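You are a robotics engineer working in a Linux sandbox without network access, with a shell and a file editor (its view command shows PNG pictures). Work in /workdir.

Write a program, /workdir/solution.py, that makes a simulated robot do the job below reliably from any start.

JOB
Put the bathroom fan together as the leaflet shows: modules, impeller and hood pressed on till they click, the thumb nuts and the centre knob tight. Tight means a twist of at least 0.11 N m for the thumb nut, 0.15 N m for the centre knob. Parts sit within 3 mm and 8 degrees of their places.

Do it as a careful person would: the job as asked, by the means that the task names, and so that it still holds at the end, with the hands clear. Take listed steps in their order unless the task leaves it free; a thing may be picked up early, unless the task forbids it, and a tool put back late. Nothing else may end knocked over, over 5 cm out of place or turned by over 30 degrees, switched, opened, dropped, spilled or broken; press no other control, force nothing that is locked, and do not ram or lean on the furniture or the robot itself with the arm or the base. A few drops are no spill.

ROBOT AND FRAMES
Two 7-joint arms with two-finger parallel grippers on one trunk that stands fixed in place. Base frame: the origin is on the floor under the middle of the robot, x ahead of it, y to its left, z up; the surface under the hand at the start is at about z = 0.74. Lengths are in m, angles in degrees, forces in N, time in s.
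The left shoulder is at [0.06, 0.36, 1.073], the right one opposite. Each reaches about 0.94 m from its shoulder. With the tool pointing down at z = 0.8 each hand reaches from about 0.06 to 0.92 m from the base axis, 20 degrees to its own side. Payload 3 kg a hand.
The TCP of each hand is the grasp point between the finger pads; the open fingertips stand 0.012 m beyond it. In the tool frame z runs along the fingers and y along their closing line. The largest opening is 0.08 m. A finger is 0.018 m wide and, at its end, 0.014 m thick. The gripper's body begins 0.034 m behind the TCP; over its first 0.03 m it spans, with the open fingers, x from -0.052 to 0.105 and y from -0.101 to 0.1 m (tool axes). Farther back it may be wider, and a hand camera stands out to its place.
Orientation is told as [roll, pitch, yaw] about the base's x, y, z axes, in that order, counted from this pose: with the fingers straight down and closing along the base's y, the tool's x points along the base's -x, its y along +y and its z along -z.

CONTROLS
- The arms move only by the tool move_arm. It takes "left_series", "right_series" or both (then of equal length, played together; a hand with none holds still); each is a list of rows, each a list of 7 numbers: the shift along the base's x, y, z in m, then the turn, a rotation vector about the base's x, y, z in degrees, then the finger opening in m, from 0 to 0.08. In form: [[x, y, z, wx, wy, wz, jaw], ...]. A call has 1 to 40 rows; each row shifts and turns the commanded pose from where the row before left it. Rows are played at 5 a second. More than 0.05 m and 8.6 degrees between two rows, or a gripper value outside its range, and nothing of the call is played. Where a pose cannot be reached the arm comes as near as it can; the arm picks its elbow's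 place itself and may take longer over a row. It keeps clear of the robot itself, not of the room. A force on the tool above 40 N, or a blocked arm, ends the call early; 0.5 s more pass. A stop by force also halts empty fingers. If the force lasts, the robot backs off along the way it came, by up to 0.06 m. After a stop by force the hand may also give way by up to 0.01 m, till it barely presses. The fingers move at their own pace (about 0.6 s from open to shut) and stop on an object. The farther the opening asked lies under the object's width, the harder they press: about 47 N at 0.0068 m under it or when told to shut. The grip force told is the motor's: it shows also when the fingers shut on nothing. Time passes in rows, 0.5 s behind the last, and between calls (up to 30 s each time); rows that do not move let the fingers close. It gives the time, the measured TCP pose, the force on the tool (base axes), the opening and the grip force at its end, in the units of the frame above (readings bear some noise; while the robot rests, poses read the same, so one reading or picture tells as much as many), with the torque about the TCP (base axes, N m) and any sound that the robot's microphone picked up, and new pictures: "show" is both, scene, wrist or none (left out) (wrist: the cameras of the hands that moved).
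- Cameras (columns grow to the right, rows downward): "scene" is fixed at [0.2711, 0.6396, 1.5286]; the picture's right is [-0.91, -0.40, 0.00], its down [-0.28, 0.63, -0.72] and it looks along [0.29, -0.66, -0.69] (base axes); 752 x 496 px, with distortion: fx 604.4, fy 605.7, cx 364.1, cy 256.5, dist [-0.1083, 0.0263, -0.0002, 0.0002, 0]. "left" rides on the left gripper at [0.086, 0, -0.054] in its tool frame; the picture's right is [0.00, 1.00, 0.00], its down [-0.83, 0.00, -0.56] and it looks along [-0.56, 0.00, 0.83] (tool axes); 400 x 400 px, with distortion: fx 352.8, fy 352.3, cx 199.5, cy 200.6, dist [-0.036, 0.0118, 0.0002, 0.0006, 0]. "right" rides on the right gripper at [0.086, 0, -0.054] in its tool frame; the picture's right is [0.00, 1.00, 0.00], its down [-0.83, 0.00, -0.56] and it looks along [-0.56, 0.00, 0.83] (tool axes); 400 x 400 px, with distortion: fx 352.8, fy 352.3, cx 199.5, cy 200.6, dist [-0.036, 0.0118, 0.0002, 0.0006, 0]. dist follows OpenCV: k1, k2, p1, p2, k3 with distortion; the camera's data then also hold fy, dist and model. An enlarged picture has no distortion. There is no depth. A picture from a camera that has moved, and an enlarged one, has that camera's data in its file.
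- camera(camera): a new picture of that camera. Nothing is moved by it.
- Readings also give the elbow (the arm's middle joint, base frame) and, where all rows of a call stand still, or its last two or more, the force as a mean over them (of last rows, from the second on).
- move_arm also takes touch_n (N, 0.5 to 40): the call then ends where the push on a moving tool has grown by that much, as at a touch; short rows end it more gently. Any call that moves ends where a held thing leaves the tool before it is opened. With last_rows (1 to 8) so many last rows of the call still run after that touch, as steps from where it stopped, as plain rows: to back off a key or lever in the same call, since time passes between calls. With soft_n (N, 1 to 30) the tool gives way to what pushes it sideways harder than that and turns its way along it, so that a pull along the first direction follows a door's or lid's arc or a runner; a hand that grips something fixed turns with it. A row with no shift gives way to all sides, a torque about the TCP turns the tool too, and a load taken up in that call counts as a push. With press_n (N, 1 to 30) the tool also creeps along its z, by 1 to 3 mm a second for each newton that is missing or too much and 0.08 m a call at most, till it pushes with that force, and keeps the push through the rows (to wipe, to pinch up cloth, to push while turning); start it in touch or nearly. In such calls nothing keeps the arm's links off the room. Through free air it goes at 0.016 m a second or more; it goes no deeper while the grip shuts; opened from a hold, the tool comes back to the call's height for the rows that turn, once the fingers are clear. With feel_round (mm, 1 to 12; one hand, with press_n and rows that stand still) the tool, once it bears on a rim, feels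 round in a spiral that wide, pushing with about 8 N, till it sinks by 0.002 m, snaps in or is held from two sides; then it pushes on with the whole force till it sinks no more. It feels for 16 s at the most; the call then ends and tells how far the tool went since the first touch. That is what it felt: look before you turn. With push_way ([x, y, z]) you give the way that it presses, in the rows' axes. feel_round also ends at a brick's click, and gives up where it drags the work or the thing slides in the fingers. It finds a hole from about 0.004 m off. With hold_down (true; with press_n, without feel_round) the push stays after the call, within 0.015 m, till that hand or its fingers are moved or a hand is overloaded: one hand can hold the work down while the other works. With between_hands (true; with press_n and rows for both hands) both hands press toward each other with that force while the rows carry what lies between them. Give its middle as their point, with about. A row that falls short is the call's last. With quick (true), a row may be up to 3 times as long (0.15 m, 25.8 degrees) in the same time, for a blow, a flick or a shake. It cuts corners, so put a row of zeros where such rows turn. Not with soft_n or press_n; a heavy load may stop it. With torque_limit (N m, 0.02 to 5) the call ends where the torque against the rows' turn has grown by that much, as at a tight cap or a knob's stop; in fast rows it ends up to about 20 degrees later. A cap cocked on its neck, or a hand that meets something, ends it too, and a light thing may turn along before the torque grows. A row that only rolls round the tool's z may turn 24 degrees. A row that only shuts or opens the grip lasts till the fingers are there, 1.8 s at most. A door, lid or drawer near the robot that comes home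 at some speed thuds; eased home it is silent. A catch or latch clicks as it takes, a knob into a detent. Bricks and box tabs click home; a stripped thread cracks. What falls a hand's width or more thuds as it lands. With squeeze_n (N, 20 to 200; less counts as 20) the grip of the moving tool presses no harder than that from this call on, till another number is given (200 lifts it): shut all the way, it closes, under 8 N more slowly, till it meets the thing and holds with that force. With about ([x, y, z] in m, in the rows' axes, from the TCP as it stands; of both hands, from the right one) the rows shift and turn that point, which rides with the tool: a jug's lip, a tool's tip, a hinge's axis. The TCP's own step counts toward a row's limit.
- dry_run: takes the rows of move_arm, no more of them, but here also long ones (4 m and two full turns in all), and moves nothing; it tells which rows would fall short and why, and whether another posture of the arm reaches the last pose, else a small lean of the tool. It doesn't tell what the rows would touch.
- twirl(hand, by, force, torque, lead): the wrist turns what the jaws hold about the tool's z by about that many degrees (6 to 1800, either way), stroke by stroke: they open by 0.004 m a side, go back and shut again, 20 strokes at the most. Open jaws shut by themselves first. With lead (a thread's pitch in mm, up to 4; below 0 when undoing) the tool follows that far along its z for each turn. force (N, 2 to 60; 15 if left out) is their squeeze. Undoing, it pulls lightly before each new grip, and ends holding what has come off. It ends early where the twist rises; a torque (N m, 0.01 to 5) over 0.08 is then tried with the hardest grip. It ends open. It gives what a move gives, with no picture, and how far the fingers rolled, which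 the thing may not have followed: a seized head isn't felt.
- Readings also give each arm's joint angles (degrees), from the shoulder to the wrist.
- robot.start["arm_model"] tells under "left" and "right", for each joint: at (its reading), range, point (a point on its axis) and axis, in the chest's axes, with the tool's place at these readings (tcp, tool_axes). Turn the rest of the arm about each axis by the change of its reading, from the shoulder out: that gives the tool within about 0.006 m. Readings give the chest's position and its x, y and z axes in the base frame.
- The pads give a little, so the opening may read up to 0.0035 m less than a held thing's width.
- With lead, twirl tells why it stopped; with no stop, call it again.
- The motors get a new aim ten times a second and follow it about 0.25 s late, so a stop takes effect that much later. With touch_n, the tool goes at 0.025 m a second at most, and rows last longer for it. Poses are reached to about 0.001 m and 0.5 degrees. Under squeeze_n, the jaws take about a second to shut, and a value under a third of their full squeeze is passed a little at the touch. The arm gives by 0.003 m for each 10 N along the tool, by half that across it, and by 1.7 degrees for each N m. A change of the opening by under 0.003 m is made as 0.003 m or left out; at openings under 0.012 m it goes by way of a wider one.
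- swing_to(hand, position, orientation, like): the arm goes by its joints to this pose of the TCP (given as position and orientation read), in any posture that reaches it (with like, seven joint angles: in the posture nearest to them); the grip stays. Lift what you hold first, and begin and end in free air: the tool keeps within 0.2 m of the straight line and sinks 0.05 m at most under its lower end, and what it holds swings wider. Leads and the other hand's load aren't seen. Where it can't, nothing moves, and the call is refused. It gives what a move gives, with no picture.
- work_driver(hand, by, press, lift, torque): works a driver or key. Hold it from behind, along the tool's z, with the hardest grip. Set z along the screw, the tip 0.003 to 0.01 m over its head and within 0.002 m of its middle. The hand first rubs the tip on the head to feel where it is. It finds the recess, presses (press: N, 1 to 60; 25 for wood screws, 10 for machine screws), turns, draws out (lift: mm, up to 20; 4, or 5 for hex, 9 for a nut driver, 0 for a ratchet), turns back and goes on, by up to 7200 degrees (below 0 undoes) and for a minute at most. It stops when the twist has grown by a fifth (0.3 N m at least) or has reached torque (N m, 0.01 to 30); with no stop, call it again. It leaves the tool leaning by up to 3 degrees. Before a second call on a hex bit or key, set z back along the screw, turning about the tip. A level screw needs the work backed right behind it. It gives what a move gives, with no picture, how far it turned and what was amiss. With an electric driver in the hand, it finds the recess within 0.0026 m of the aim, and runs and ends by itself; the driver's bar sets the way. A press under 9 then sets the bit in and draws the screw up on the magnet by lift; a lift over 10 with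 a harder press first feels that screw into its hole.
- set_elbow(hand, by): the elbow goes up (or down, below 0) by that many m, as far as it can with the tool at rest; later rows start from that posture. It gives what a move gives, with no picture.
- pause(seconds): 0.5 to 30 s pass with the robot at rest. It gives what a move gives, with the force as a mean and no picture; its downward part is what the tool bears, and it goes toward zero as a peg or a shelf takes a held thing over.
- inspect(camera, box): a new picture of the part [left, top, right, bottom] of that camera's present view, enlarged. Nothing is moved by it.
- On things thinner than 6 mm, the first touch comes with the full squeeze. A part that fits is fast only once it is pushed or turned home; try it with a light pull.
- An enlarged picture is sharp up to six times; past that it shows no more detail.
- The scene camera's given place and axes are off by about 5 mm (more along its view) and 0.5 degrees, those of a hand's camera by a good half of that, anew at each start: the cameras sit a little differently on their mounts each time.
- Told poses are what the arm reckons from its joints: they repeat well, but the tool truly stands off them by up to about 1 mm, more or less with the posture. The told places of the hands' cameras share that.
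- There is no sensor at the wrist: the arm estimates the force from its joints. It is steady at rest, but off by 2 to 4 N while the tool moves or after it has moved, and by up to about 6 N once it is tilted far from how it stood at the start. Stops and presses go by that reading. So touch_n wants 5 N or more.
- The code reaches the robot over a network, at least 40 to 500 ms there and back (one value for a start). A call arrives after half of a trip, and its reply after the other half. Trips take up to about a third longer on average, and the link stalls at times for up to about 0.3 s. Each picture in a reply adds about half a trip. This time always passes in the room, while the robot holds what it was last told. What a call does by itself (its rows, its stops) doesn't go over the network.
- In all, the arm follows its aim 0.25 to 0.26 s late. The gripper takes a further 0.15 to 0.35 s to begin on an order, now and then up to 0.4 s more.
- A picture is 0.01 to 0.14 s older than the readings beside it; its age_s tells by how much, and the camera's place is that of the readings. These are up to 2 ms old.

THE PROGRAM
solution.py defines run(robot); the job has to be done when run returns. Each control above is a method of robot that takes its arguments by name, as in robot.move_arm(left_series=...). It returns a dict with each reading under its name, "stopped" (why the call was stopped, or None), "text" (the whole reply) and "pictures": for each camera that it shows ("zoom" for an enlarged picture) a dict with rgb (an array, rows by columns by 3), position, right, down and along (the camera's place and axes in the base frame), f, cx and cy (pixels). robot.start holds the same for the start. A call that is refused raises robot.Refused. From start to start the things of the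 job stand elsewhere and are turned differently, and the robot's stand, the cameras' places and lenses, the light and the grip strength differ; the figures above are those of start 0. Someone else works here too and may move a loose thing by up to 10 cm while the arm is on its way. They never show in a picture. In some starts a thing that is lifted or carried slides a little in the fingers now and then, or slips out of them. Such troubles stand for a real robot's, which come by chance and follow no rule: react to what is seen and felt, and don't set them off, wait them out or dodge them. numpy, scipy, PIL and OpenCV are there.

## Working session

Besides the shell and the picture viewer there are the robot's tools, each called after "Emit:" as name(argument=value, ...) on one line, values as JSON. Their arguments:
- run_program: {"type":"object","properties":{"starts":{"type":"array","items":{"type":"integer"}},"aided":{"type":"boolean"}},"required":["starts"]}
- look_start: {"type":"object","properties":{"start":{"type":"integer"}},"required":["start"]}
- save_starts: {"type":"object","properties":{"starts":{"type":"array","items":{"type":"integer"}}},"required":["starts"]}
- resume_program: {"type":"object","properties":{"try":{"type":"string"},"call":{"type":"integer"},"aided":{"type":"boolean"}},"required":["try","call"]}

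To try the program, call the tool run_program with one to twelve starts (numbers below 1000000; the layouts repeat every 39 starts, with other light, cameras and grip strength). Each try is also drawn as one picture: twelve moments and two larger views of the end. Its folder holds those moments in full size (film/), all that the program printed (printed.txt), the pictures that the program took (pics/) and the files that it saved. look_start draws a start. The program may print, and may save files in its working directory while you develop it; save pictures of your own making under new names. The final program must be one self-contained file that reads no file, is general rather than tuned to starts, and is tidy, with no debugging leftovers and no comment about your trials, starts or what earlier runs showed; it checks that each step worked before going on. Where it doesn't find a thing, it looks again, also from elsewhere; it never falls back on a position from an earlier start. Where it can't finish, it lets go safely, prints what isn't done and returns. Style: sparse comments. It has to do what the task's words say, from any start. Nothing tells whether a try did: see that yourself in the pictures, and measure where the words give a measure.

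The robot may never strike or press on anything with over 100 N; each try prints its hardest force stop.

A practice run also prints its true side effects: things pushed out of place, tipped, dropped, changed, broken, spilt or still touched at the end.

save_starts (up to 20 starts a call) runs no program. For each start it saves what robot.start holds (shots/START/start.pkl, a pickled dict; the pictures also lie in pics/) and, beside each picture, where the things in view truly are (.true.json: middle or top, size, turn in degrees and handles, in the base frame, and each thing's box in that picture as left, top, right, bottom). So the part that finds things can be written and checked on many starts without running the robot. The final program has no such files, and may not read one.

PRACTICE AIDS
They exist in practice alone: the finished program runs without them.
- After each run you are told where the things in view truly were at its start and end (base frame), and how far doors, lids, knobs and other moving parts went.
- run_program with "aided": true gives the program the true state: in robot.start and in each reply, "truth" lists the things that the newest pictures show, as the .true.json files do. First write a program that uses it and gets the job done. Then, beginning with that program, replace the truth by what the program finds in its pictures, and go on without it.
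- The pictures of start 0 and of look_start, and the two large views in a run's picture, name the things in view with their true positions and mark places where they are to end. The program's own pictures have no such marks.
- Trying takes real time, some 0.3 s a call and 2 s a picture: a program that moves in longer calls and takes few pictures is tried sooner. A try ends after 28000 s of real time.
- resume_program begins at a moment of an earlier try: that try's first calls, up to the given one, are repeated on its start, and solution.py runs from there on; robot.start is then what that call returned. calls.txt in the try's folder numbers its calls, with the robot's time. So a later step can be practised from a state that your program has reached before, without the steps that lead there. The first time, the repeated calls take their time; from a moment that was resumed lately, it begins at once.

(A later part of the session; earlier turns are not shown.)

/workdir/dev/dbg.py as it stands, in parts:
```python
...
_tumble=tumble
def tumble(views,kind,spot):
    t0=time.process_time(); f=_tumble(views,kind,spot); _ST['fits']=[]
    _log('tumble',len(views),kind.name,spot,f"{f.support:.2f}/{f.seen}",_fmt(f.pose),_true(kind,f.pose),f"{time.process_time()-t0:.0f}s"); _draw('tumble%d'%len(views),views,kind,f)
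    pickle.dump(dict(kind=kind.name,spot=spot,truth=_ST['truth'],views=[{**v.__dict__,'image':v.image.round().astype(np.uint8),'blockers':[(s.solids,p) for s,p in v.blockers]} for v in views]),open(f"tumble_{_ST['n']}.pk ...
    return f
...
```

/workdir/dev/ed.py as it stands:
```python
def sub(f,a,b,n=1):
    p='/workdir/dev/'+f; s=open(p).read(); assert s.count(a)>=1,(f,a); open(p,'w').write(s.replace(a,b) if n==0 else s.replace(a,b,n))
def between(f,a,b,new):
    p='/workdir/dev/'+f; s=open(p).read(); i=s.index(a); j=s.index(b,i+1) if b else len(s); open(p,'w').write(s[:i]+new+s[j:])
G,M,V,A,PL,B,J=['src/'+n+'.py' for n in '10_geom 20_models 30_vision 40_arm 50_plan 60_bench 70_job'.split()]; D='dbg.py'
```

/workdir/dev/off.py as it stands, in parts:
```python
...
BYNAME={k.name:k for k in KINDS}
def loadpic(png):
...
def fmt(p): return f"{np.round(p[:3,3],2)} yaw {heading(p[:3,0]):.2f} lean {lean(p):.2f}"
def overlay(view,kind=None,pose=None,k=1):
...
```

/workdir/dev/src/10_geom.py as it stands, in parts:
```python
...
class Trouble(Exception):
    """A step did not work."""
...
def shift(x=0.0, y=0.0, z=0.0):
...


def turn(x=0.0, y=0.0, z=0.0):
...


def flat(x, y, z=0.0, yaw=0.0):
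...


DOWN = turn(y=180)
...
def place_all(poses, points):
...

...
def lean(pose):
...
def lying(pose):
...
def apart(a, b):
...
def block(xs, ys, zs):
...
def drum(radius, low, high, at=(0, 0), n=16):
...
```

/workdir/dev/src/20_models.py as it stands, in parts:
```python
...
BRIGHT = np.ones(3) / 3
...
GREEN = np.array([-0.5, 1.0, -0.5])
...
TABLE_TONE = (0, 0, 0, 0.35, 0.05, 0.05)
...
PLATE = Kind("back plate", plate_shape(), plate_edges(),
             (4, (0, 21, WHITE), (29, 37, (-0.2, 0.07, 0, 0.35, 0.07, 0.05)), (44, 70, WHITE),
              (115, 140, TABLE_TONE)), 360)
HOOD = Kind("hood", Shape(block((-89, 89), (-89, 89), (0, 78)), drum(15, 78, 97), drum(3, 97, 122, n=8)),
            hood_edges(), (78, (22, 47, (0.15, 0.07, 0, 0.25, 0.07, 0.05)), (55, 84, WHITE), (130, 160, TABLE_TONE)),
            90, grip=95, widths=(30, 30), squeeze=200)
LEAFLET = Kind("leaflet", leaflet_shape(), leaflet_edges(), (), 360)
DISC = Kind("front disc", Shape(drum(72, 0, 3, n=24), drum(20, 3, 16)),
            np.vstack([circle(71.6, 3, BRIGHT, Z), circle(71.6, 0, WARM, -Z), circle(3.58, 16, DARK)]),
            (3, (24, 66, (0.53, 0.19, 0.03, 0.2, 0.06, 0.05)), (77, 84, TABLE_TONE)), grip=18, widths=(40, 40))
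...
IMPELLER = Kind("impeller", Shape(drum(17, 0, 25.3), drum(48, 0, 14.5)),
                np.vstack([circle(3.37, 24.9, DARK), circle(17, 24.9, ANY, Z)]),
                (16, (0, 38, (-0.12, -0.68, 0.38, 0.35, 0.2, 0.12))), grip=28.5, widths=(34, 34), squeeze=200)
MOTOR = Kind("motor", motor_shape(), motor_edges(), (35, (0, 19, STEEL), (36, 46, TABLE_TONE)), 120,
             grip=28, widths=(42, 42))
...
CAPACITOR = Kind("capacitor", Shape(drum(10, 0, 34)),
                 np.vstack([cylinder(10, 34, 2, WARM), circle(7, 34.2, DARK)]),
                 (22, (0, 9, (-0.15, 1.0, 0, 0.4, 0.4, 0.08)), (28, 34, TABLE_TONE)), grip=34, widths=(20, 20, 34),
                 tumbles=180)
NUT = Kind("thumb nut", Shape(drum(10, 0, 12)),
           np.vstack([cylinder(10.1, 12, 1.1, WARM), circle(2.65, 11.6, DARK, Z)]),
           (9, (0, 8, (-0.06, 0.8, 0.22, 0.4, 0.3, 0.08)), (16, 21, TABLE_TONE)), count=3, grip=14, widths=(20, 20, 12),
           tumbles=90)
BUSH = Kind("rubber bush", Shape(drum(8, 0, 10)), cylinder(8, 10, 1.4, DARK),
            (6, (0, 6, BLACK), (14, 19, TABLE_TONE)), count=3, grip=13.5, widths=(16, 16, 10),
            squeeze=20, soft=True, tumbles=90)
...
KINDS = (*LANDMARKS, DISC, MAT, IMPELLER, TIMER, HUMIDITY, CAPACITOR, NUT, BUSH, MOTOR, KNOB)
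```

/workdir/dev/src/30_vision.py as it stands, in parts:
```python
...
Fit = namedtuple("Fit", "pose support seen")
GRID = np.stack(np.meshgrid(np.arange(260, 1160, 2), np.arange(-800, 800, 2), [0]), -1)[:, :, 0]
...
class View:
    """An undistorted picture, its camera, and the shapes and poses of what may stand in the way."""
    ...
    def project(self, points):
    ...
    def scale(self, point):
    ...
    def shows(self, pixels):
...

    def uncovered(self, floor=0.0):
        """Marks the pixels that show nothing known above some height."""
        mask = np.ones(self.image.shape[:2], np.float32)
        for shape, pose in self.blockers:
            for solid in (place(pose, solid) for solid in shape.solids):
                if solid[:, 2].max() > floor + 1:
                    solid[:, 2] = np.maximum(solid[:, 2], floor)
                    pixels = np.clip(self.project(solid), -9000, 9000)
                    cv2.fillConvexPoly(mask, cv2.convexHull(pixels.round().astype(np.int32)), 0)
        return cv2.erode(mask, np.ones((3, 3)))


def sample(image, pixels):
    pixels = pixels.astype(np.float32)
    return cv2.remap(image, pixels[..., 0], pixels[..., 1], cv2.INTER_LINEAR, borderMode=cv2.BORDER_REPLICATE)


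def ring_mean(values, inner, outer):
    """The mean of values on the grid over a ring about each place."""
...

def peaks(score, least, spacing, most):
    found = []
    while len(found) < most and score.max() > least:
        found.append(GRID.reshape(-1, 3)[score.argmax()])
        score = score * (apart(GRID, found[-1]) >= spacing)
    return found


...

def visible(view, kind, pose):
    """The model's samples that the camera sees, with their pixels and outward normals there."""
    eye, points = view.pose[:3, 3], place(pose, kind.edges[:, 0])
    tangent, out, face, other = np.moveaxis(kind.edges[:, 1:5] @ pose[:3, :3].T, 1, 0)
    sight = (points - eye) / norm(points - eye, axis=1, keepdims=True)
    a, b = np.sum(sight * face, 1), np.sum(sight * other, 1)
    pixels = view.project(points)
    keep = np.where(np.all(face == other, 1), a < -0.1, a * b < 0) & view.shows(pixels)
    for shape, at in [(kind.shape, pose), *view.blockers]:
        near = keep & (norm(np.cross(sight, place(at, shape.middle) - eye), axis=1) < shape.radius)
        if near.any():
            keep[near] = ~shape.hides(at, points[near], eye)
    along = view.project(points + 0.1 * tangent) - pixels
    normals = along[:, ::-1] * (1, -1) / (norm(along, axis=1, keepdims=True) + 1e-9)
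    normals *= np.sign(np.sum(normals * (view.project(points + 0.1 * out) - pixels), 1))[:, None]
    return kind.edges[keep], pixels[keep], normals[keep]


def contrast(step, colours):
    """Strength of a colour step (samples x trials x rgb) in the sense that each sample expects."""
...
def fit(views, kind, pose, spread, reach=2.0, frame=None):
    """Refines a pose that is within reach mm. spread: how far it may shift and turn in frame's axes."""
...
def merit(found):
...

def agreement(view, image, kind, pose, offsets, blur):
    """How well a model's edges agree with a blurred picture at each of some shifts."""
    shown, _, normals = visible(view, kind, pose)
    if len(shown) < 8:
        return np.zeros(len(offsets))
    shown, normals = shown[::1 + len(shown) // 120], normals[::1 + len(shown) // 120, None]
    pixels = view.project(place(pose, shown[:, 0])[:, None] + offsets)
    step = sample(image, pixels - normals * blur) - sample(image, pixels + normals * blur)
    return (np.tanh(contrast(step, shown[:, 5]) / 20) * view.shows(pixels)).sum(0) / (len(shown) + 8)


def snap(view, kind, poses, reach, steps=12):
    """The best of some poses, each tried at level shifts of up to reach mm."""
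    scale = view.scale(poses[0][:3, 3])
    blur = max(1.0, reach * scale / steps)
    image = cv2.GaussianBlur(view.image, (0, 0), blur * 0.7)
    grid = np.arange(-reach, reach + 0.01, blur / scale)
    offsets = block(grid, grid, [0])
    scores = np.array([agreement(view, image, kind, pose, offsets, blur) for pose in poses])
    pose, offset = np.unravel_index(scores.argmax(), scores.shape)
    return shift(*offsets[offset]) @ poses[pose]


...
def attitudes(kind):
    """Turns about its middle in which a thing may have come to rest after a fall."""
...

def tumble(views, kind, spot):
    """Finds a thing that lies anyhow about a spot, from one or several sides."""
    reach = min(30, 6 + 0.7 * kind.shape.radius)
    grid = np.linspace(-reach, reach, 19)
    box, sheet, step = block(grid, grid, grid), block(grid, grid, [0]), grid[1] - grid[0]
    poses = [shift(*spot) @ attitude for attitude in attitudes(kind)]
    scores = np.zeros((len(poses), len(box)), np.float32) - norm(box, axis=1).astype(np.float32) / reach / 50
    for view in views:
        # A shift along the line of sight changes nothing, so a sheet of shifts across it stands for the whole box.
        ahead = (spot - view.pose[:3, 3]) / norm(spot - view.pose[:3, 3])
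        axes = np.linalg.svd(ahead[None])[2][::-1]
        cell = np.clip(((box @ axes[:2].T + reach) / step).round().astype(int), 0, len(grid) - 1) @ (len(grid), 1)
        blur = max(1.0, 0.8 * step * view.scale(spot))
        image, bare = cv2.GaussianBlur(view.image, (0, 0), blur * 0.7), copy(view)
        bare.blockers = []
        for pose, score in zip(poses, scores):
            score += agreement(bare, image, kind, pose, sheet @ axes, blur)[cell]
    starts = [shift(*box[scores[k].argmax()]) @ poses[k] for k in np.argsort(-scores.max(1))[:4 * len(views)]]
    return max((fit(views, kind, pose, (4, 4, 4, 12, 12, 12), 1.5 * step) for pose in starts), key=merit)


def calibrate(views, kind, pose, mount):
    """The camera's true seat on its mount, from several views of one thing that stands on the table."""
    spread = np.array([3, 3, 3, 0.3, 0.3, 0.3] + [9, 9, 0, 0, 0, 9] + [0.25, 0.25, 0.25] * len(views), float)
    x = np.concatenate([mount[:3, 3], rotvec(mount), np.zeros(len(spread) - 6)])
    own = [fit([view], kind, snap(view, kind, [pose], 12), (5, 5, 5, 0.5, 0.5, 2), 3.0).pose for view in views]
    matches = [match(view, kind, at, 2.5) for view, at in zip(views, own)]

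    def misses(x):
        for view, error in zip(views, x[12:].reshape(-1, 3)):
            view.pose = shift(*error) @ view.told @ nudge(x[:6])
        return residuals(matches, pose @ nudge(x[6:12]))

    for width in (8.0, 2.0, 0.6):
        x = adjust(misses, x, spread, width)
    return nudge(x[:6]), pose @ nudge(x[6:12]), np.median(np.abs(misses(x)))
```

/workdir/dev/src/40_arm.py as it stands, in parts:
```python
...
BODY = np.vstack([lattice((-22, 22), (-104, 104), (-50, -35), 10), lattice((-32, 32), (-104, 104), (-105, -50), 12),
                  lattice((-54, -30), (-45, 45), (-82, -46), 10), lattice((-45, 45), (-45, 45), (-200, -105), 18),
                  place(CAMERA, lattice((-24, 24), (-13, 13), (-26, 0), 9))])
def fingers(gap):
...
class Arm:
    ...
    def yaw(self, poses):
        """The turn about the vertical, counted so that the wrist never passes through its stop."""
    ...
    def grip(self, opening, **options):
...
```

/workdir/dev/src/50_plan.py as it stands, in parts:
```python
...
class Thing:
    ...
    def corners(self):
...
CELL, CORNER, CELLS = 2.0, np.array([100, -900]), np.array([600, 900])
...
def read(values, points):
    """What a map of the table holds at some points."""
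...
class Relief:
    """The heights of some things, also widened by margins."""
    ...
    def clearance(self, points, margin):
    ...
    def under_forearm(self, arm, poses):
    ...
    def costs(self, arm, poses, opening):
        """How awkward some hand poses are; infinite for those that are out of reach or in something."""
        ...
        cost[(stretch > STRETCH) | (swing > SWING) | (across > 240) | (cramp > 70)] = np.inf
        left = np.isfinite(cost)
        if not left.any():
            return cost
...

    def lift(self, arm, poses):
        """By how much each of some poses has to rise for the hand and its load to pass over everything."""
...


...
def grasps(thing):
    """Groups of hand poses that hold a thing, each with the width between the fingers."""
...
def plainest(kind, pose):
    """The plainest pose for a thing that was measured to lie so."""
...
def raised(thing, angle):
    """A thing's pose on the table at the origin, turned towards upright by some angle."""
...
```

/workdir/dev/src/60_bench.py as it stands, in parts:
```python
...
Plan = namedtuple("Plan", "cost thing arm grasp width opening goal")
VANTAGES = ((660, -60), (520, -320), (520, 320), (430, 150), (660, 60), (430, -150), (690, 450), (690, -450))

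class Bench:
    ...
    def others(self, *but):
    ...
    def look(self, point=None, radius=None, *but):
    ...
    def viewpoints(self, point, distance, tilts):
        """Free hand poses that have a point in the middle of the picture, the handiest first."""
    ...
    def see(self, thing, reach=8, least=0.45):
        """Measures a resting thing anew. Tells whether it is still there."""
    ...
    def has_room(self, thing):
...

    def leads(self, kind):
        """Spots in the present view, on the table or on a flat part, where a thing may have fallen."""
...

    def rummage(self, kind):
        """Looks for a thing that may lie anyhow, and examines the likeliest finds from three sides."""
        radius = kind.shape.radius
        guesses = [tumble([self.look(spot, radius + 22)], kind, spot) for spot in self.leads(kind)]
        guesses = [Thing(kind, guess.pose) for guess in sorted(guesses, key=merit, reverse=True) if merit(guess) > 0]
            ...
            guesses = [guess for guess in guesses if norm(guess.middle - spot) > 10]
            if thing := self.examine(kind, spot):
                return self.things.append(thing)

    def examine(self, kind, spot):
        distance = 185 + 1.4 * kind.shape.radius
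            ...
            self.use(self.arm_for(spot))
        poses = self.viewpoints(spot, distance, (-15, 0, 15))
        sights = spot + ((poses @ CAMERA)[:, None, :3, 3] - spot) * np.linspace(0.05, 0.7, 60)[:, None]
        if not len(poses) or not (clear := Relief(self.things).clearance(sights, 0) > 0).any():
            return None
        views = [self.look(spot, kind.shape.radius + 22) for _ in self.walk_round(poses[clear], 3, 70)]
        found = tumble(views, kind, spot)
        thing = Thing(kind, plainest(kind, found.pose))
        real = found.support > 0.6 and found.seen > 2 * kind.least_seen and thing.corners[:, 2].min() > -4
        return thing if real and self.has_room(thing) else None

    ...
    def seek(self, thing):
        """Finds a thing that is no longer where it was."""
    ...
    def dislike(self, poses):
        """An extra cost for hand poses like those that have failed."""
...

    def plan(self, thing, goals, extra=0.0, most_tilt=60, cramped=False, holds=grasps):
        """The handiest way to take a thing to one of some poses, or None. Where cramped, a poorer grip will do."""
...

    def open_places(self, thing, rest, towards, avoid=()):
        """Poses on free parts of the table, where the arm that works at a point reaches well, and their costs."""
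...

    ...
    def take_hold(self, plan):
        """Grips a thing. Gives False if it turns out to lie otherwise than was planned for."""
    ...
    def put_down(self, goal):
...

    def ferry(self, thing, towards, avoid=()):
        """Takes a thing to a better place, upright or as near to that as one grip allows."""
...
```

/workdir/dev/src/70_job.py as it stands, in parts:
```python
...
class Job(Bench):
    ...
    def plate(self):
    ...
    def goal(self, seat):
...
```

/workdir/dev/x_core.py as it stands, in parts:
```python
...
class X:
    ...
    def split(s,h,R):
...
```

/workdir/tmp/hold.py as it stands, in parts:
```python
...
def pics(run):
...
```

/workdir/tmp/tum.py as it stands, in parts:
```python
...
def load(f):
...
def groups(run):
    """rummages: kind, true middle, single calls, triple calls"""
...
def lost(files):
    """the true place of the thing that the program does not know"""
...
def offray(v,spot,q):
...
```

```bash
cd /workdir; cat > tmp/e.py <<'E'
exec(open('/workdir/dev/ed.py').read())
between(V,'def peaks(','def visible(','''def peaks(score, ground, least, spacing, most):
    found = []
    while len(found) < most and score.max() > least:
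        found.append(ground.reshape(-1, 3)[score.argmax()])
        score = score * (apart(ground, found[-1]) >= spacing)
    return found


def candidates(view, kind, ground=GRID):
    """Places where the picture has a kind's colours, the likeliest first: on the bare table, or on some ground."""
    free = view.uncovered()
    tones = np.log(view.image + 12) @ np.array([BRIGHT, (1, 0, -1), GREEN], np.float32).T
    half = len(free) // 2
    far = tones[half:][free[half:] > 0]
    if not len(far):
        return []
    low, high = np.percentile(far[:, 0], (10, 45))
    tones -= np.median(far[(far[:, 0] >= low) & (far[:, 0] <= high)], 0)
    z, *rings = kind.patches
    if ground is not GRID:
        free = view.uncovered(ignored=[other.shape for other in (PLATE, MOTOR, IMPELLER, HOOD, DISC)])
        rings = [ring for ring in rings if ring[2] is not TABLE_TONE]
    pixels = view.project(ground + z * Z)
    shown, score = sample(free, pixels) * view.shows(pixels), 1.0
    for inner, outer, tone in rings:
        like = np.exp(-0.5 * np.sum(((tones - tone[:3]) / tone[3:]) ** 2, 2)).astype(np.float32)
        seen, alike = (ring_mean(part, inner, outer) for part in (shown, shown * sample(like, pixels)))
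        score = score * np.maximum(alike, 0) / np.maximum(seen, 0.4 if tone is TABLE_TONE else 0.85)
    return peaks(score ** (1 / len(rings)), ground, 0.3, kind.shape.radius + 4, kind.count + (1 if ground is GRID else 4))


def oddities(view, kind, ground):
    """Places on the flat parts of some ground where the picture has edges that run all ways."""
    pixels = view.project(ground + 3 * Z)
    floors, areas = np.unique(ground[..., 2].round(), return_counts=True)
    shown = sum(sample(cv2.erode(view.uncovered(floor), np.ones((7, 7))), pixels)
                * cv2.erode(np.float32(np.abs(ground[..., 2] - floor) < 1), np.ones((3, 3)))
                for floor in floors[areas > 2200]) * view.shows(pixels)
    slope, angle = cv2.cartToPolar(*np.gradient(np.log(view.image + 12).mean(2)))
    busy, a, b = (ring_mean(shown * sample(np.clip(slope - 0.025, 0, 0.1) * part, pixels), 0, kind.shape.radius + 2)
                  for part in (1, np.cos(2 * angle), np.sin(2 * angle)))
    return peaks(busy - np.hypot(a, b), ground, 0.002, kind.shape.radius + 10, 8)


''')
between(V,'    def uncovered(','def sample(','''    def uncovered(self, floor=0.0, ignored=()):
        """Marks the pixels that show nothing known above some height."""
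        mask = np.ones(self.image.shape[:2], np.float32)
        for shape, pose in self.blockers:
            for solid in (place(pose, solid) for solid in shape.solids):
                if solid[:, 2].max() > floor + 1 and shape not in ignored:
                    solid[:, 2] = np.maximum(solid[:, 2], floor)
                    pixels = np.clip(self.project(solid), -9000, 9000)
                    cv2.fillConvexPoly(mask, cv2.convexHull(pixels.round().astype(np.int32)), 0)
        return cv2.erode(mask, np.ones((3, 3)))


''')
between(V,'def agreement(','def snap(','''def agreement(view, image, kind, pose, offsets, blur, mask=None):
    """How well a model's edges agree with a blurred picture at each of some shifts."""
    shown, _, normals = visible(view, kind, pose)
    if len(shown) < 8:
        return np.zeros(len(offsets))
    shown, normals = shown[::1 + len(shown) // 120], normals[::1 + len(shown) // 120, None]
    pixels = view.project(place(pose, shown[:, 0])[:, None] + offsets)
    step = sample(image, pixels - normals * blur) - sample(image, pixels + normals * blur)
    votes = np.tanh(contrast(step, shown[:, 5]) / 20) * view.shows(pixels)
    if mask is not None:
        votes = 0.3 + (votes - 0.3) * sample(mask, pixels)
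    return votes.sum(0) / (len(shown) + 8)


''')
between(V,'def tumble(','def calibrate(','''def tumble(views, kind, spot, relief):
    """Finds a thing that lies anyhow about a spot, from one or several sides."""
    reach, extent = min(30, 6 + 0.7 * kind.shape.radius), np.ptp(kind.shape.corners, axis=0)
    grid = np.linspace(-reach, reach, 19)
    box, sheet, step = block(grid, grid, grid), block(grid, grid, [0]), grid[1] - grid[0]
    over, near = (relief.clearance((spot + box)[:, None], margin) for margin in (0, 6))
    box = box[((over > extent.min() / 2 - 3) & (near < extent.max() / 2 + 5)) | ~box.any(1)]
    poses = [shift(*spot) @ attitude for attitude in attitudes(kind)]
    scores = np.zeros((len(poses), len(box)), np.float32) - np.float32(norm(box, axis=1) / reach / 50)
    for view in views:
        # A shift along the line of sight changes nothing, so a sheet of shifts across it stands for the whole box.
        axes = np.linalg.svd([spot - view.pose[:3, 3]])[2][::-1]
        cell = np.clip(((box @ axes[:2].T + reach) / step).round().astype(int), 0, len(grid) - 1) @ (len(grid), 1)
        blur = max(1.0, 0.8 * step * view.scale(spot))
        image, bare = cv2.GaussianBlur(view.image, (0, 0), blur * 0.7), copy(view)
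        mask, bare.blockers = cv2.erode(view.uncovered(spot[2] + 5), np.ones((int(blur),) * 2)), []
        for pose, score in zip(poses, scores):
            score += agreement(bare, image, kind, pose, sheet @ axes, blur, mask)[cell]
    fits = []
    for k in np.argsort(-scores.max(1))[:4 * len(views)]:
        pose = fit(views, kind, shift(*box[scores[k].argmax()]) @ poses[k], (3, 3, 3, 12, 12, 12), 1.5 * step).pose
        own = [fit([view], kind, pose, (0.4, 0.4, 0.4, 0, 0, 0), 1.0) for view in views]
        seen = sum(found.seen for found in own)
        fits.append(Fit(pose, sum(found.support * found.seen for found in own) / max(seen, 1), seen))
    return max(fits, key=merit)


''')
between(B,'    def leads(','    def rummage(','''    def leads(self, kind, relief):
        """Spots in the present view, on the table or on anything, where a thing may have fallen."""
        heights = cv2.morphologyEx(read(relief.wide[0], GRID), cv2.MORPH_OPEN, np.ones((5, 5)))
        view, ground, spots = self.look(), GRID + heights[..., None] * Z, []
        for spot in candidates(view, kind) + candidates(view, kind, ground) + oddities(view, kind, ground):
            if all(norm(spot - other) > 8 for other in spots):
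                spots.append(spot)
        return [spot + kind.shape.middle * Z for spot in spots]

''')
sub(B,'''        radius = kind.shape.radius
        guesses = [tumble([self.look(spot, radius + 22)], kind, spot) for spot in self.leads(kind)]''','''        radius, relief = kind.shape.radius + 22, Relief(self.things)
        guesses = [tumble([self.look(spot, radius)], kind, spot, relief) for spot in self.leads(kind, relief)]''')
sub(B,'self.examine(kind, spot):','self.examine(kind, spot, relief):')
sub(B,'def examine(self, kind, spot):','def examine(self, kind, spot, relief):')
sub(B,'poses = self.viewpoints(spot, distance, (-15, 0, 15))','poses = self.viewpoints(spot, distance, (-24, -12, 0, 12))')
sub(B,'(clear := Relief(self.things).clearance(sights, 0) > 0).any()','(clear := relief.clearance(sights, 0) > 2).any()')
sub(B,'found = tumble(views, kind, spot)','found = tumble(views, kind, spot, relief)')
sub(D,'def tumble(views,kind,spot):','def tumble(views,kind,spot,relief):')
sub(D,'_tumble(views,kind,spot)','_tumble(views,kind,spot,relief)')
E
python3 tmp/e.py; cat >> tmp/tum.py <<'E'
def known(v):
    T=[]
    for s,p in v.blockers[:-1]:
        c=np.vstack(s.solids); k=[k for k in KINDS if c.shape==k.shape.corners.shape and np.allclose(c,k.shape.corners)][0]; T.append(Thing(k,p))
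    v.blockers=[(t.kind.shape,t.pose) for t in T]+v.blockers[-1:]
    return T
exec(open('/workdir/tmp/hold.py').read().split('\n',1)[1].split('arr=')[0])
def wide(run,singles):
    vs,k,s,_=load(singles[0]); v=vs[0]; T=known(v); n=int(singles[0].split('_')[-1][:-4])-1
    w=View(loadpic(pics(run)[n]),inv(v.told)@v.pose,v.blockers); return w,T,k
E
cat > tmp/e.py <<'E'
exec(open('/workdir/tmp/tum.py').read())
class BB(Bench):
    def __init__(s): pass
for run in ('046_start101','046_start102','046_start103'):
    for singles,triples in groups(run)[:14]:
        q,tilt=lost(singles)
        if q is None: continue
        w,T,k=wide(run,singles); 
        if not w.shows(w.project(q)): continue
        b=BB(); b.look=lambda:w; R=Relief(T); S=b.leads(k,R); d=[offray(w,s,q) for s in S]; 
        print(run,singles[0][-9:],k.name,q,tilt,'leads',len(S),'near',[(i,round(d[i],1),round(norm(S[i]-q))) for i in range(len(S)) if d[i]<14])
E
python3 tmp/e.py | sed 's/np.float64//g'
```

```text
046_start101 e_111.pkl rubber bush [594. -34.  19.] 0 leads 18 near [(7, (1.6), 2), (9, (8.4), 20), (11, (8.5), 10)]
046_start101 e_161.pkl rubber bush [594. -34.  19.] 0 leads 17 near [(4, (0.0), 0)]
046_start101 e_209.pkl rubber bush [594. -34.  19.] 0 leads 16 near [(4, (2.8), 3)]
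046_start101 e_292.pkl rubber bush [540. 107.   9.] 0 leads 18 near [(8, (3.0), 4)]
046_start101 e_347.pkl rubber bush [540. 107.   9.] 0 leads 17 near []
046_start101 e_408.pkl rubber bush [540. 107.   9.] 0 leads 17 near [(4, (2.2), 2)]
046_start101 e_510.pkl motor [478. 326.  29.] 0 leads 14 near []
046_start101 e_562.pkl thumb nut [371. 377.   6.] 0 leads 10 near [(0, (1.4), 1), (2, (13.2), 15)]
046_start101 e_602.pkl thumb nut [567. -12.  10.] 0 leads 8 near [(0, (3.5), 4)]
046_start101 e_707.pkl thumb nut [432. 308.   9.] 90 leads 8 near [(0, (3.1), 5)]
046_start101 e_744.pkl thumb nut [431. 300.   6.] 0 leads 8 near [(0, (1.0), 1)]
046_start101 e_835.pkl thumb nut [499.  67.  13.] 90 leads 8 near [(6, (1.6), 3)]
046_start102 le_96.pkl rubber bush [ 542. -145.    9.] 0 leads 18 near [(4, (0.8), 1)]
046_start102 e_177.pkl rubber bush [545.  30.   7.] 90 leads 14 near [(0, (2.9), 3)]
046_start102 e_229.pkl rubber bush [549. 161.   7.] 90 leads 16 near [(0, (1.5), 4), (2, (10.6), 11), (12, (12.1), 17)]
046_start102 e_257.pkl rubber bush [544. 166.   5.] 0 leads 16 near [(0, (1.8), 2)]
046_start102 e_307.pkl rubber bush [ 543. -194.   18.] 27 leads 16 near [(10, (1.2), 1)]
046_start102 e_367.pkl rubber bush [ 543. -194.   18.] 27 leads 17 near [(10, (2.4), 2)]
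046_start102 e_600.pkl rubber bush [ 543. -194.   18.] 27 leads 16 near [(5, (0.9), 1)]
046_start102 e_661.pkl rubber bush [ 543. -194.   18.] 27 leads 17 near [(4, (0.8), 1)]
046_start102 e_724.pkl rubber bush [ 543. -194.   18.] 27 leads 18 near [(11, (8.7), 9)]
046_start103 e_109.pkl rubber bush [635.  92.   9.] 180 leads 18 near [(10, (1.0), 1)]
046_start103 e_182.pkl rubber bush [695.  17.   9.] 0 leads 15 near [(14, (3.7), 4)]
```

```bash
cd /workdir; cat > tmp/e.py <<'E'
exec(open('/workdir/tmp/tum.py').read())
from multiprocessing import Pool
class BB(Bench):
    def __init__(s): pass
def one(a):
        run,singles,triples=a; out=[]
        q,tilt=lost(singles)
        if q is None: return ''
        w,T,k=wide(run,singles); 
        if not w.shows(w.project(q)): return ''
        b=BB(); b.look=lambda:w; R=Relief(T); S=b.leads(k,R); L=[load(f) for f in singles]; res=[]
        for s in S:
            vs,_,s0,_=min(L,key=lambda l:offray(w,s,l[2]))
            if offray(w,s,s0)<14:
                f=tumble(vs,k,s,R); res.append((round(merit(f),2),f"{f.support:.2f}/{f.seen}",round(norm(place(f.pose,k.shape.middle*Z)-q))))
        res.sort(reverse=True)
        out.append(f"{run[4:]} {singles[0][-7:-4]} {k.name} t{tilt} {len(res)}/{len(S)} "+' '.join(f"{m}:{t}{'*' if d<16 else ''}" for m,t,d in res[:6]))
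        for f in triples:
            vs,_,s0,_=load(f); r=tumble(vs,k,s0,R); t=Thing(k,plainest(k,r.pose))
            if norm(s0-q)<20 or r.support>.5: out.append(f"     3: {f[-7:-4]} {r.support:.2f}/{r.seen} err{t.middle-q} lean {lean(t.pose):.0f}")
        return '\n'.join(out)
jobs=[(run,*g) for run in ('046_start101','046_start102','046_start103') for g in groups(run)[:14]]
for r in Pool(2).map(one,jobs):
    if r: print(r)
E
time python3 tmp/e.py | sed 's/np.float64//g'
```

```text
start101 111 rubber bush t0 17/18 0.33:0.79/56* 0.17:0.66/47 0.16:0.63/60 0.1:0.60/47 0.04:0.54/56 0.01:0.52/29
start101 161 rubber bush t0 13/17 0.48:0.91/56* 0.23:0.70/56 0.17:0.69/35 0.06:0.55/56 0.05:0.55/51 0.05:0.55/44
     3: 206 0.54/89 err[-55.21  99.58 -15.25] lean 58
start101 209 rubber bush t0 14/16 0.28:0.80/35 0.19:0.66/56 0.19:0.66/56* 0.17:0.64/56 0.08:0.57/56 0.07:0.57/46
     3: 249 0.85/168 err[ 0.31 -1.61  0.23] lean 1
start101 292 rubber bush t0 15/18 0.47:1.00/35* 0.34:0.88/33 0.25:0.74/43 0.23:0.74/35 0.18:0.69/36 0.15:0.62/56
     3: 332 0.61/80 err[ 14.82 -98.14  -7.03] lean 68
     3: 344 0.97/130 err[ 0.53 -0.59  0.07] lean 1
start101 347 rubber bush t0 15/17 0.33:0.86/35 0.26:0.72/60 0.1:0.60/40 0.09:0.59/41 0.06:0.55/56 0.02:0.52/56
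     3: 391 0.97/131 err[ 0.62 -0.74  0.17] lean 1
start101 408 rubber bush t0 13/17 0.58:1.00/56* 0.27:0.79/34 0.2:0.69/42 0.19:0.69/39 0.17:0.66/47 0.11:0.60/45
     3: 444 0.97/176 err[ 0.77 -1.11  0.02] lean 1
start101 510 motor t0 8/14 0.57:0.86/166 0.57:0.86/166* -0.14:0.41/135 -0.19:0.38/141 -0.34:0.29/160 -0.4:0.19/77
     3: 540 0.88/515 err[  7.27 -12.67  -0.25] lean 0
start101 562 thumb nut t0 8/10 0.62:0.99/71 0.31:0.73/82 0.21:0.66/82 0.02:0.52/87* -0.11:0.42/83* -0.21:0.34/82
     3: 580 0.92/205 err[152.84 -54.51   0.  ] lean 0
     3: 586 0.91/247 err[-0.31 -0.28  0.  ] lean 0
start101 602 thumb nut t0 8/8 0.58:0.93/83* -0.16:0.37/65 -0.18:0.35/65 -0.21:0.34/82 -0.27:0.27/62 -0.28:0.29/80
     3: 627 0.89/233 err[ 0.04 -1.01 -0.01] lean 1
start101 707 thumb nut t90 8/8 0.34:0.78/63* 0.29:0.72/79 0.25:0.68/82 -0.2:0.34/62 -0.23:0.33/82 -0.28:0.29/83
     3: 731 0.79/203 err[-0.45 -0.88  0.14] lean 90
start101 744 thumb nut t0 8/8 0.54:0.90/83* 0.37:0.78/80 0.31:0.73/79 -0.19:0.36/73 -0.28:0.29/83 -0.32:0.26/87
     3: 763 0.90/249 err[ 0.34 -0.99  0.  ] lean 0
start101 835 thumb nut t90 8/8 0.24:0.76/34* 0.13:0.61/59* -0.06:0.45/56 -0.07:0.45/82 -0.08:0.44/82 -0.18:0.37/82
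     3: 868 0.80/152 err[-0.09 -0.05  0.22] lean 89
start102 _96 rubber bush t0 16/18 0.57:1.00/53* 0.2:0.70/40 0.19:0.67/54 0.19:0.67/54 0.17:0.70/30 0.17:0.64/56
     3: 134 0.98/168 err[-1.16  0.28 -0.14] lean 2
start102 177 rubber bush t90 13/14 0.45:0.89/55* 0.02:0.52/52 0.0:0.50/56 0.0:0.50/54 -0.02:0.48/56 -0.02:0.48/56
     3: 215 0.89/165 err[-1.22  0.41  0.01] lean 91
start102 229 rubber bush t90 12/16 0.52:0.95/56* 0.52:0.95/56* 0.52:0.93/60* 0.35:0.80/56 0.27:0.73/56 0.04:0.54/56
     3: 247 0.99/172 err[-0.12 -0.25  0.78] lean 90
start102 257 rubber bush t0 11/16 0.58:1.00/56* 0.35:0.80/56 0.04:0.54/56 0.0:0.50/56 0.0:0.50/56 -0.01:0.49/37
     3: 275 1.00/180 err[ 0.09 -0.17  0.  ] lean 0
start102 307 rubber bush t27 16/16 0.25:0.71/56* 0.1:0.60/42 0.05:0.55/38 0.04:0.54/54 -0.01:0.49/53 -0.02:0.48/58
start102 367 rubber bush t27 17/17 0.16:0.65/51* 0.04:0.53/60 0.02:0.52/56 0.0:0.50/56 -0.02:0.48/42 -0.04:0.46/56
start102 600 rubber bush t27 14/16 -0.05:0.46/48 -0.06:0.45/56 -0.08:0.43/60 -0.08:0.43/56 -0.08:0.43/56* -0.1:0.41/56
     3: 653 0.53/89 err[ 22.76  96.97 -15.41] lean 68
start102 661 rubber bush t27 13/17 0.15:0.62/56 0.06:0.56/39 0.01:0.51/49* -0.01:0.49/51 -0.02:0.48/56 -0.08:0.43/60
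start102 724 rubber bush t27 14/18 0.2:0.70/40 0.16:0.67/36 0.04:0.53/43 0.0:0.50/56 -0.02:0.48/44 -0.04:0.46/56
start103 109 rubber bush t180 14/18 0.52:0.93/60* 0.22:0.73/37 0.12:0.62/37 0.08:0.57/49 0.04:0.54/56* 0.0:0.50/56
     3: 144 0.96/172 err[-0.72 -0.19  0.25] lean 1
start103 182 rubber bush t0 15/15 0.56:0.98/56* 0.09:0.59/41 0.08:0.58/43 0.01:0.51/57 -0.06:0.44/41 -0.08:0.43/56
     3: 219 0.95/176 err[-0.14  0.54  0.01] lean 1
real	2m22.996s
user	4m10.232s
sys	0m0.959s
```

```bash
cd /workdir; cat > tmp/e.py <<'E'
exec(open('/workdir/tmp/tum.py').read())
ims=[]
G=groups('046_start102')
for singles,_ in G[4:14]:
    q,tilt=lost(singles)
    if q is None: continue
    L=[load(f) for f in singles]; vs,k,s,_=min(L,key=lambda l:offray(l[0][0],l[2],q))
    if offray(vs[0],s,q)>8: continue
    T=known(vs[0]); f=tumble(vs,k,q,Relief(T)); print(f.support,f.seen,fmt(f.pose)); ims.append(overlay(vs[0],k,f.pose))
for run,c in (('046_start101',868),):
    vs,k,s,_=load(f'/workdir/runs/{run}/tumble_{c}.pkl'); f=tumble(vs,k,s,Relief(known(vs[0]))); ims=ims[:3]+[overlay(v,k,f.pose) for v in vs]
sheet(ims,3)
E
python3 tmp/e.py; grep -n "TEST\|tumble 3\|examine\|ferry\|!!\|put_down" runs/046_start101/log.txt | cut -c1-170 | sed -n 43,80p
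```

```text
0.6785714285714286 56 [ 542.35 -191.61   14.33] yaw 25.93 lean 17.49
0.6607142857142857 56 [ 542.23 -192.08   13.89] yaw 29.92 lean 15.90
0.48484848484848486 33 [ 546.72 -186.87   15.02] yaw -6.08 lean 54.14
0.5892857142857143 56 [ 543.01 -191.9    13.88] yaw 23.17 lean 30.14
0.5217391304347826 46 [ 552.38 -199.45   16.42] yaw -155.63 lean 78.32
437: 828.5 #540     examine [485.3 313.3   0. ] y29 l0
471: 895.1 #580       tumble 3 thumb nut [523.9 323.3   7.5] 0.90/206 [523.8 322.6   0.2] y-119 l1 err[-0.2 -0.5  0.2] tilt0 2s
472: 895.1 #580      examine None
473: 911.6 #586       tumble 3 thumb nut [371.2 376.9   7.5] 0.83/249 [370.6 376.8   0.1] y0 l1 err[-0.3 -0.3  0.1] tilt0 2s
474: 911.6 #586      examine [370.7 376.7   0. ] y36 l0
484: 941.2 #596   TEST DROP thumb nut [567.3 -12.7  47.7] y1 l16
485: 942.6 #597    !! see_load the thumb nut has slipped out
486: 942.6 #597   !! install the thumb nut has slipped out
510: 978.5 #627      tumble 3 thumb nut [567.3 -12.   11.4] 0.84/237 [566.9 -12.9   4. ] y87 l1 err[ 0. -1.  0.] tilt0 2s
511: 978.5 #627     examine [566.9 -12.9   4. ] y48 l1
513: 978.5 #627   ferry thumb nut [566.9 -12.9   4. ] y48 l1
517: 989.2 #631    put_down l[667.2 194.   19.4] y-54 t9
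558:1262.4 #701   TEST DROP thumb nut [424.  224.6  30.4] y0 l6
559:1263.6 #702    !! see_load the thumb nut has slipped out
560:1263.6 #702   !! install the thumb nut has slipped out
583:1296.2 #731      tumble 3 thumb nut [431.4 306.9   9. ] 0.78/203 [428.4 312.2   9.1] y32 l90 err[-0.4 -0.9  0.2] tilt90 1s
584:1296.2 #731     examine [434.7 302.    9.2] y-148 l90
586:1296.2 #731   ferry thumb nut [434.7 302.    9.2] y-148 l90
590:1306.9 #735    put_down l[432.5 296.   17.8] y-58 t40
610:1345.0 #763       tumble 3 thumb nut [431.6 299.7   7.4] 0.88/247 [431.3 299.2   0.2] y176 l1 err[ 0.3 -0.9  0.2] tilt0 1s
611:1345.0 #763      examine [431.3 299.1   0. ] y-24 l0
650:1606.7 #829   TEST DROP thumb nut [504.2  69.8  69.9] y-45 l6
651:1608.1 #830    !! see_load the thumb nut has slipped out
652:1608.1 #830   !! install the thumb nut has slipped out
684:1648.1 #868      tumble 3 thumb nut [501.1  57.9   1.7] 0.74/152 [504.1  70.   13.1] y-60 l89 err[-0.1 -0.1  0.2] tilt90 1s
685:1648.1 #868     examine [504.1  70.   13.1] y-60 l89
687:1648.1 #868   ferry thumb nut [504.1  70.   13.1] y-60 l89
688:1648.1 #868    !! ferry the thumb nut cannot be reached
689:1648.1 #868   !! install the thumb nut cannot be reached
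692:1653.0 #870   ferry thumb nut [504.1  70.   13.1] y-60 l89
693:1653.0 #870    !! ferry the thumb nut cannot be reached
694:1653.0 #870   !! install the thumb nut cannot be reached
697:1656.1 #872   ferry thumb nut [504.1  70.   13.1] y-60 l89
698:1656.1 #872    !! ferry the thumb nut cannot be reached
699:1656.1 #872   !! install the thumb nut cannot be reached
702:1659.7 #874   ferry thumb nut [504.1  70.   13.1] y-60 l89
703:1659.7 #874    !! ferry the thumb nut cannot be reached
704:1659.7 #874   !! install the thumb nut cannot be reached
```

View /workdir/tmp/m.png

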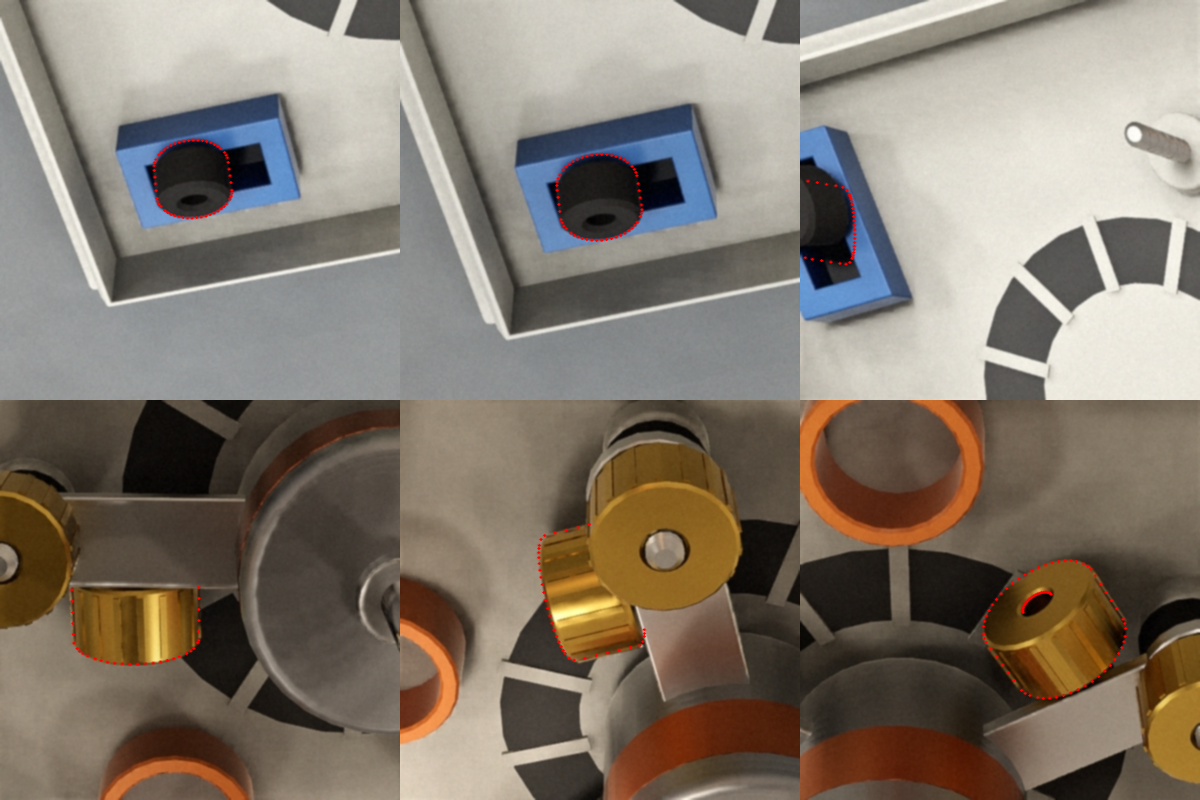

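```bash
cd /workdir; cat > tmp/e.py <<'E'
exec(open('/workdir/dev/ed.py').read())
sub(B,'''        real = found.support > 0.6 and found.seen > 2 * kind.least_seen and thing.corners[:, 2].min() > -4
        return thing if real and self.has_room(thing) else None''','''        return thing if merit(found) > 0.24 and self.has_room(thing) else None''')
between(PL,'        left = np.isfinite(cost)','    def lift(','''        for points, margin, room, price in ((np.vstack(fingers(opening)), 0, 0.5, np.inf), (BODY, 6, 4, np.inf),
                                            (np.vstack(fingers(opening + 12)), 6, 0.5, 12), (BODY, 12, 9, 12)):
            left = np.flatnonzero(np.isfinite(cost))
            if len(left):
                cost[left[self.clearance(place_all(poses[left], points), margin) < room]] += price
        return np.where(self.under_forearm(arm, poses) < 0, np.inf, cost)

''')
between(B,'    def plan(self','    def open_places(','''    def plan(self, thing, goals, extra=0.0, most_tilt=60, cramp=0, holds=grasps):
        """The handiest way to take a thing to one of some poses, or None. The more cramp, the poorer the grip."""
        slack, asides, ups = CRAMPS[cramp]
        relief, best = Relief(self.others(thing)), None
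        own = Relief([thing])
        for arm, (poses, width) in itertools.product(self.arms, holds(thing)):
            poses = poses[own.clearance(place_all(poses, np.vstack([BODY, *fingers(width + 12)])), 0) > 0.5]
            if not len(poses):
                continue
            shifts = list(itertools.product(asides, ups))
            picks = np.repeat([abs(x) + z for x, z in shifts], len(poses)) + 3.0 * (arm is not self.arm)
            poses = np.vstack([shift(z=z) @ poses @ shift(x) for x, z in shifts])
            picks += relief.costs(arm, poses, width + slack) + self.dislike(poses)
            for k in np.argsort(picks):
                if picks[k] >= (best.cost if best else np.inf):
                    break
                ends = goals @ inv(thing.pose) @ poses[k]
                if lean(ends[0] @ DOWN) > most_tilt:
                    continue
                cost = picks[k] + relief.costs(arm, ends, width + 8) + self.dislike(ends) + extra
                cost += np.abs(arm.yaw(ends) - arm.yaw(poses[k])) / 90
                if cost.min() < (best.cost if best else np.inf):
                    best = Plan(cost.min(), thing, arm, poses[k], width, width + slack, goals[cost.argmin()])
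        return best

''')
sub(B,'''VANTAGES =''','''# How much wider than a thing the fingers open, and how far aside of and above their best place they may hold it.
CRAMPS = (12, [0], [0]), (8, [0, -5, 5], [0, 3]), (3.5, [0, -4, 4, -7, 7], [0, 2.5, 5])
VANTAGES =''')
between(B,'    def ferry(',None,'''    def plan_ferry(self, thing, towards, avoid):
        """A way to take a thing to a better place, upright or as near to that as one grip allows."""
        rests, plan = [np.eye(4)], None
        if lean(thing.pose) > 135:
            rests = [raised(thing, 90), raised(thing, 72)]
        elif lying(thing.pose) and thing.kind.widths[2] < thing.kind.widths[0]:
            # A squat part falls flat by itself from over half way.
            rests += [raised(thing, 75), raised(thing, 60)]
        for cramp, rest in itertools.product((0, 1), rests):
            plan = plan or self.plan(thing, *self.open_places(thing, rest, towards, avoid), cramp=cramp)
        if plan:
            return plan
        # It is moved as it lies, to where it can be taken better.
        goals, costs = self.open_places(thing, raised(thing, 0), towards, avoid)
        holds = [(inv(thing.pose) @ pose, width) for poses, width in grasps(thing) for pose in poses]
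        relief = Relief(self.others(thing))
        after = [relief.costs(arm, goals @ hold, width + 30) for hold, width in holds for arm in self.arms
                 if lean(thing.pose) > 45 and place(hold, BODY)[:, 2].min() > 4]
        costs += np.min([np.full(len(goals), 500), *after], 0)
        for cramp, way in itertools.product((1, 2), (grasps, clutches)):
            plan = plan or self.plan(thing, goals, costs, cramp=cramp, holds=way)
        return plan

    def ferry(self, thing, towards, avoid=()):
        plan = self.plan_ferry(thing, towards, avoid)
        if not plan:
            raise Trouble(f"the {thing.kind.name} cannot be reached")
        if self.take_hold(plan):
            self.put_down(plan.goal)
            if not (thing.stands and self.see(thing, 8, 0.7)):
                self.seek(thing)
''')
E
python3 tmp/e.py; cat > tmp/mc.py <<'E'
exec(open('/workdir/dev/off.py').read())
from multiprocessing import Pool
class R: start=pickle.load(open('/workdir/shots/0/start.pkl','rb'))
def inside(things,t):
    pts=place(t.pose,np.vstack([drum(t.kind.widths[0]/2-.5,.5,t.kind.widths[2]-.5),[t.kind.shape.middle]]))
    for o in things:
        q=place(inv(o.pose),pts)
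        if any(((q@f[:,:3].T+f[:,3]).max(1)<0).any() for f in o.kind.shape.faces): return True
def scene(seed,kind):
    rng=np.random.default_rng(seed); j=Job(R); P=flat(rng.uniform(560,680),rng.uniform(-80,80),0,rng.uniform(0,360))
    j.things=[Thing(PLATE,P),Thing(LEAFLET,flat(P[0,3]+320,P[1,3]))]
    n={BUSH:rng.integers(0,3),NUT:4+rng.integers(0,3),CAPACITOR:9}[kind]
    for s in j.seats[:n]: j.things.append(Thing(s.kind,j.goal(s),True))
    j.inland=np.full(CELLS[::-1],100,np.float32)
    while True:
        at=rng.uniform(-80,80,2) if rng.random()<.5 else np.array(j.seats[n].at)+rng.normal(0,20,2)
        if np.abs(at).max()>80: continue
        r=np.eye(4) if rng.random()<.6 and kind is not CAPACITOR else shift(z=kind.widths[0]/2)@turn(x=90)@shift(z=-kind.widths[2]/2)
        t=Thing(kind,plainest(kind,P@flat(*at,4,rng.uniform(0,360))@r))
        if not inside(j.things,t): break
    j.things.append(t); return j,t,at
def one(a):
    j,t,at=scene(a[0],BYNAME[a[1]]); t0=time.time(); p=j.plan_ferry(t,j.plate.middle,())
    return a[0],at.round(),round(lean(t.pose)),p and round(p.opening-p.width),round(time.time()-t0)
if __name__=='__main__':
  for name in sys.argv[1:]:
    res=Pool(2).map(one,[(s,name) for s in range(50)])
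    print(name,{k:sum(r[3]==k for r in res) for k in (12,8,4,None)},'max t',max(r[4] for r in res),[(r[0],r[1].tolist(),r[2]) for r in res if not r[3]])
E
time python3 tmp/mc.py "rubber bush" "thumb nut" capacitor
```

```text
rubber bush {12: 23, 8: 19, 4: 6, None: 1} max t 3 [(20, [-69.0, -64.0], 90)]
thumb nut {12: 13, 8: 16, 4: 7, None: 14} max t 1 [(5, [5.0, 30.0], 0), (7, [-32.0, -35.0], 0), (9, [40.0, -11.0], 0), (11, [69.0, -69.0], 0), (15, [21.0, 27.0], 0), (19, [-15.0, 66.0], 0), (21, [-16.0, 39.0], 0), (22, [-38.0, -3.0], 0), (24, [-51.0, -10.0], 0), (33, [20.0, 53.0], 0), (42, [-21.0, 68.0], 90), (45, [18.0, -26.0], 0), (47, [-16.0, 40.0], 90), (48, [-63.0, -66.0], 0)]
capacitor {12: 0, 8: 28, 4: 13, None: 9} max t 3 [(2, [63.0, 18.0], 90), (4, [5.0, -29.0], 90), (18, [-30.0, 38.0], 90), (28, [-27.0, 60.0], 90), (32, [-22.0, 15.0], 90), (34, [57.0, 13.0], 90), (38, [-59.0, 13.0], 90), (40, [2.0, -31.0], 90), (49, [63.0, 20.0], 90)]
real	1m3.752s
user	1m42.831s
sys	0m13.281s
```

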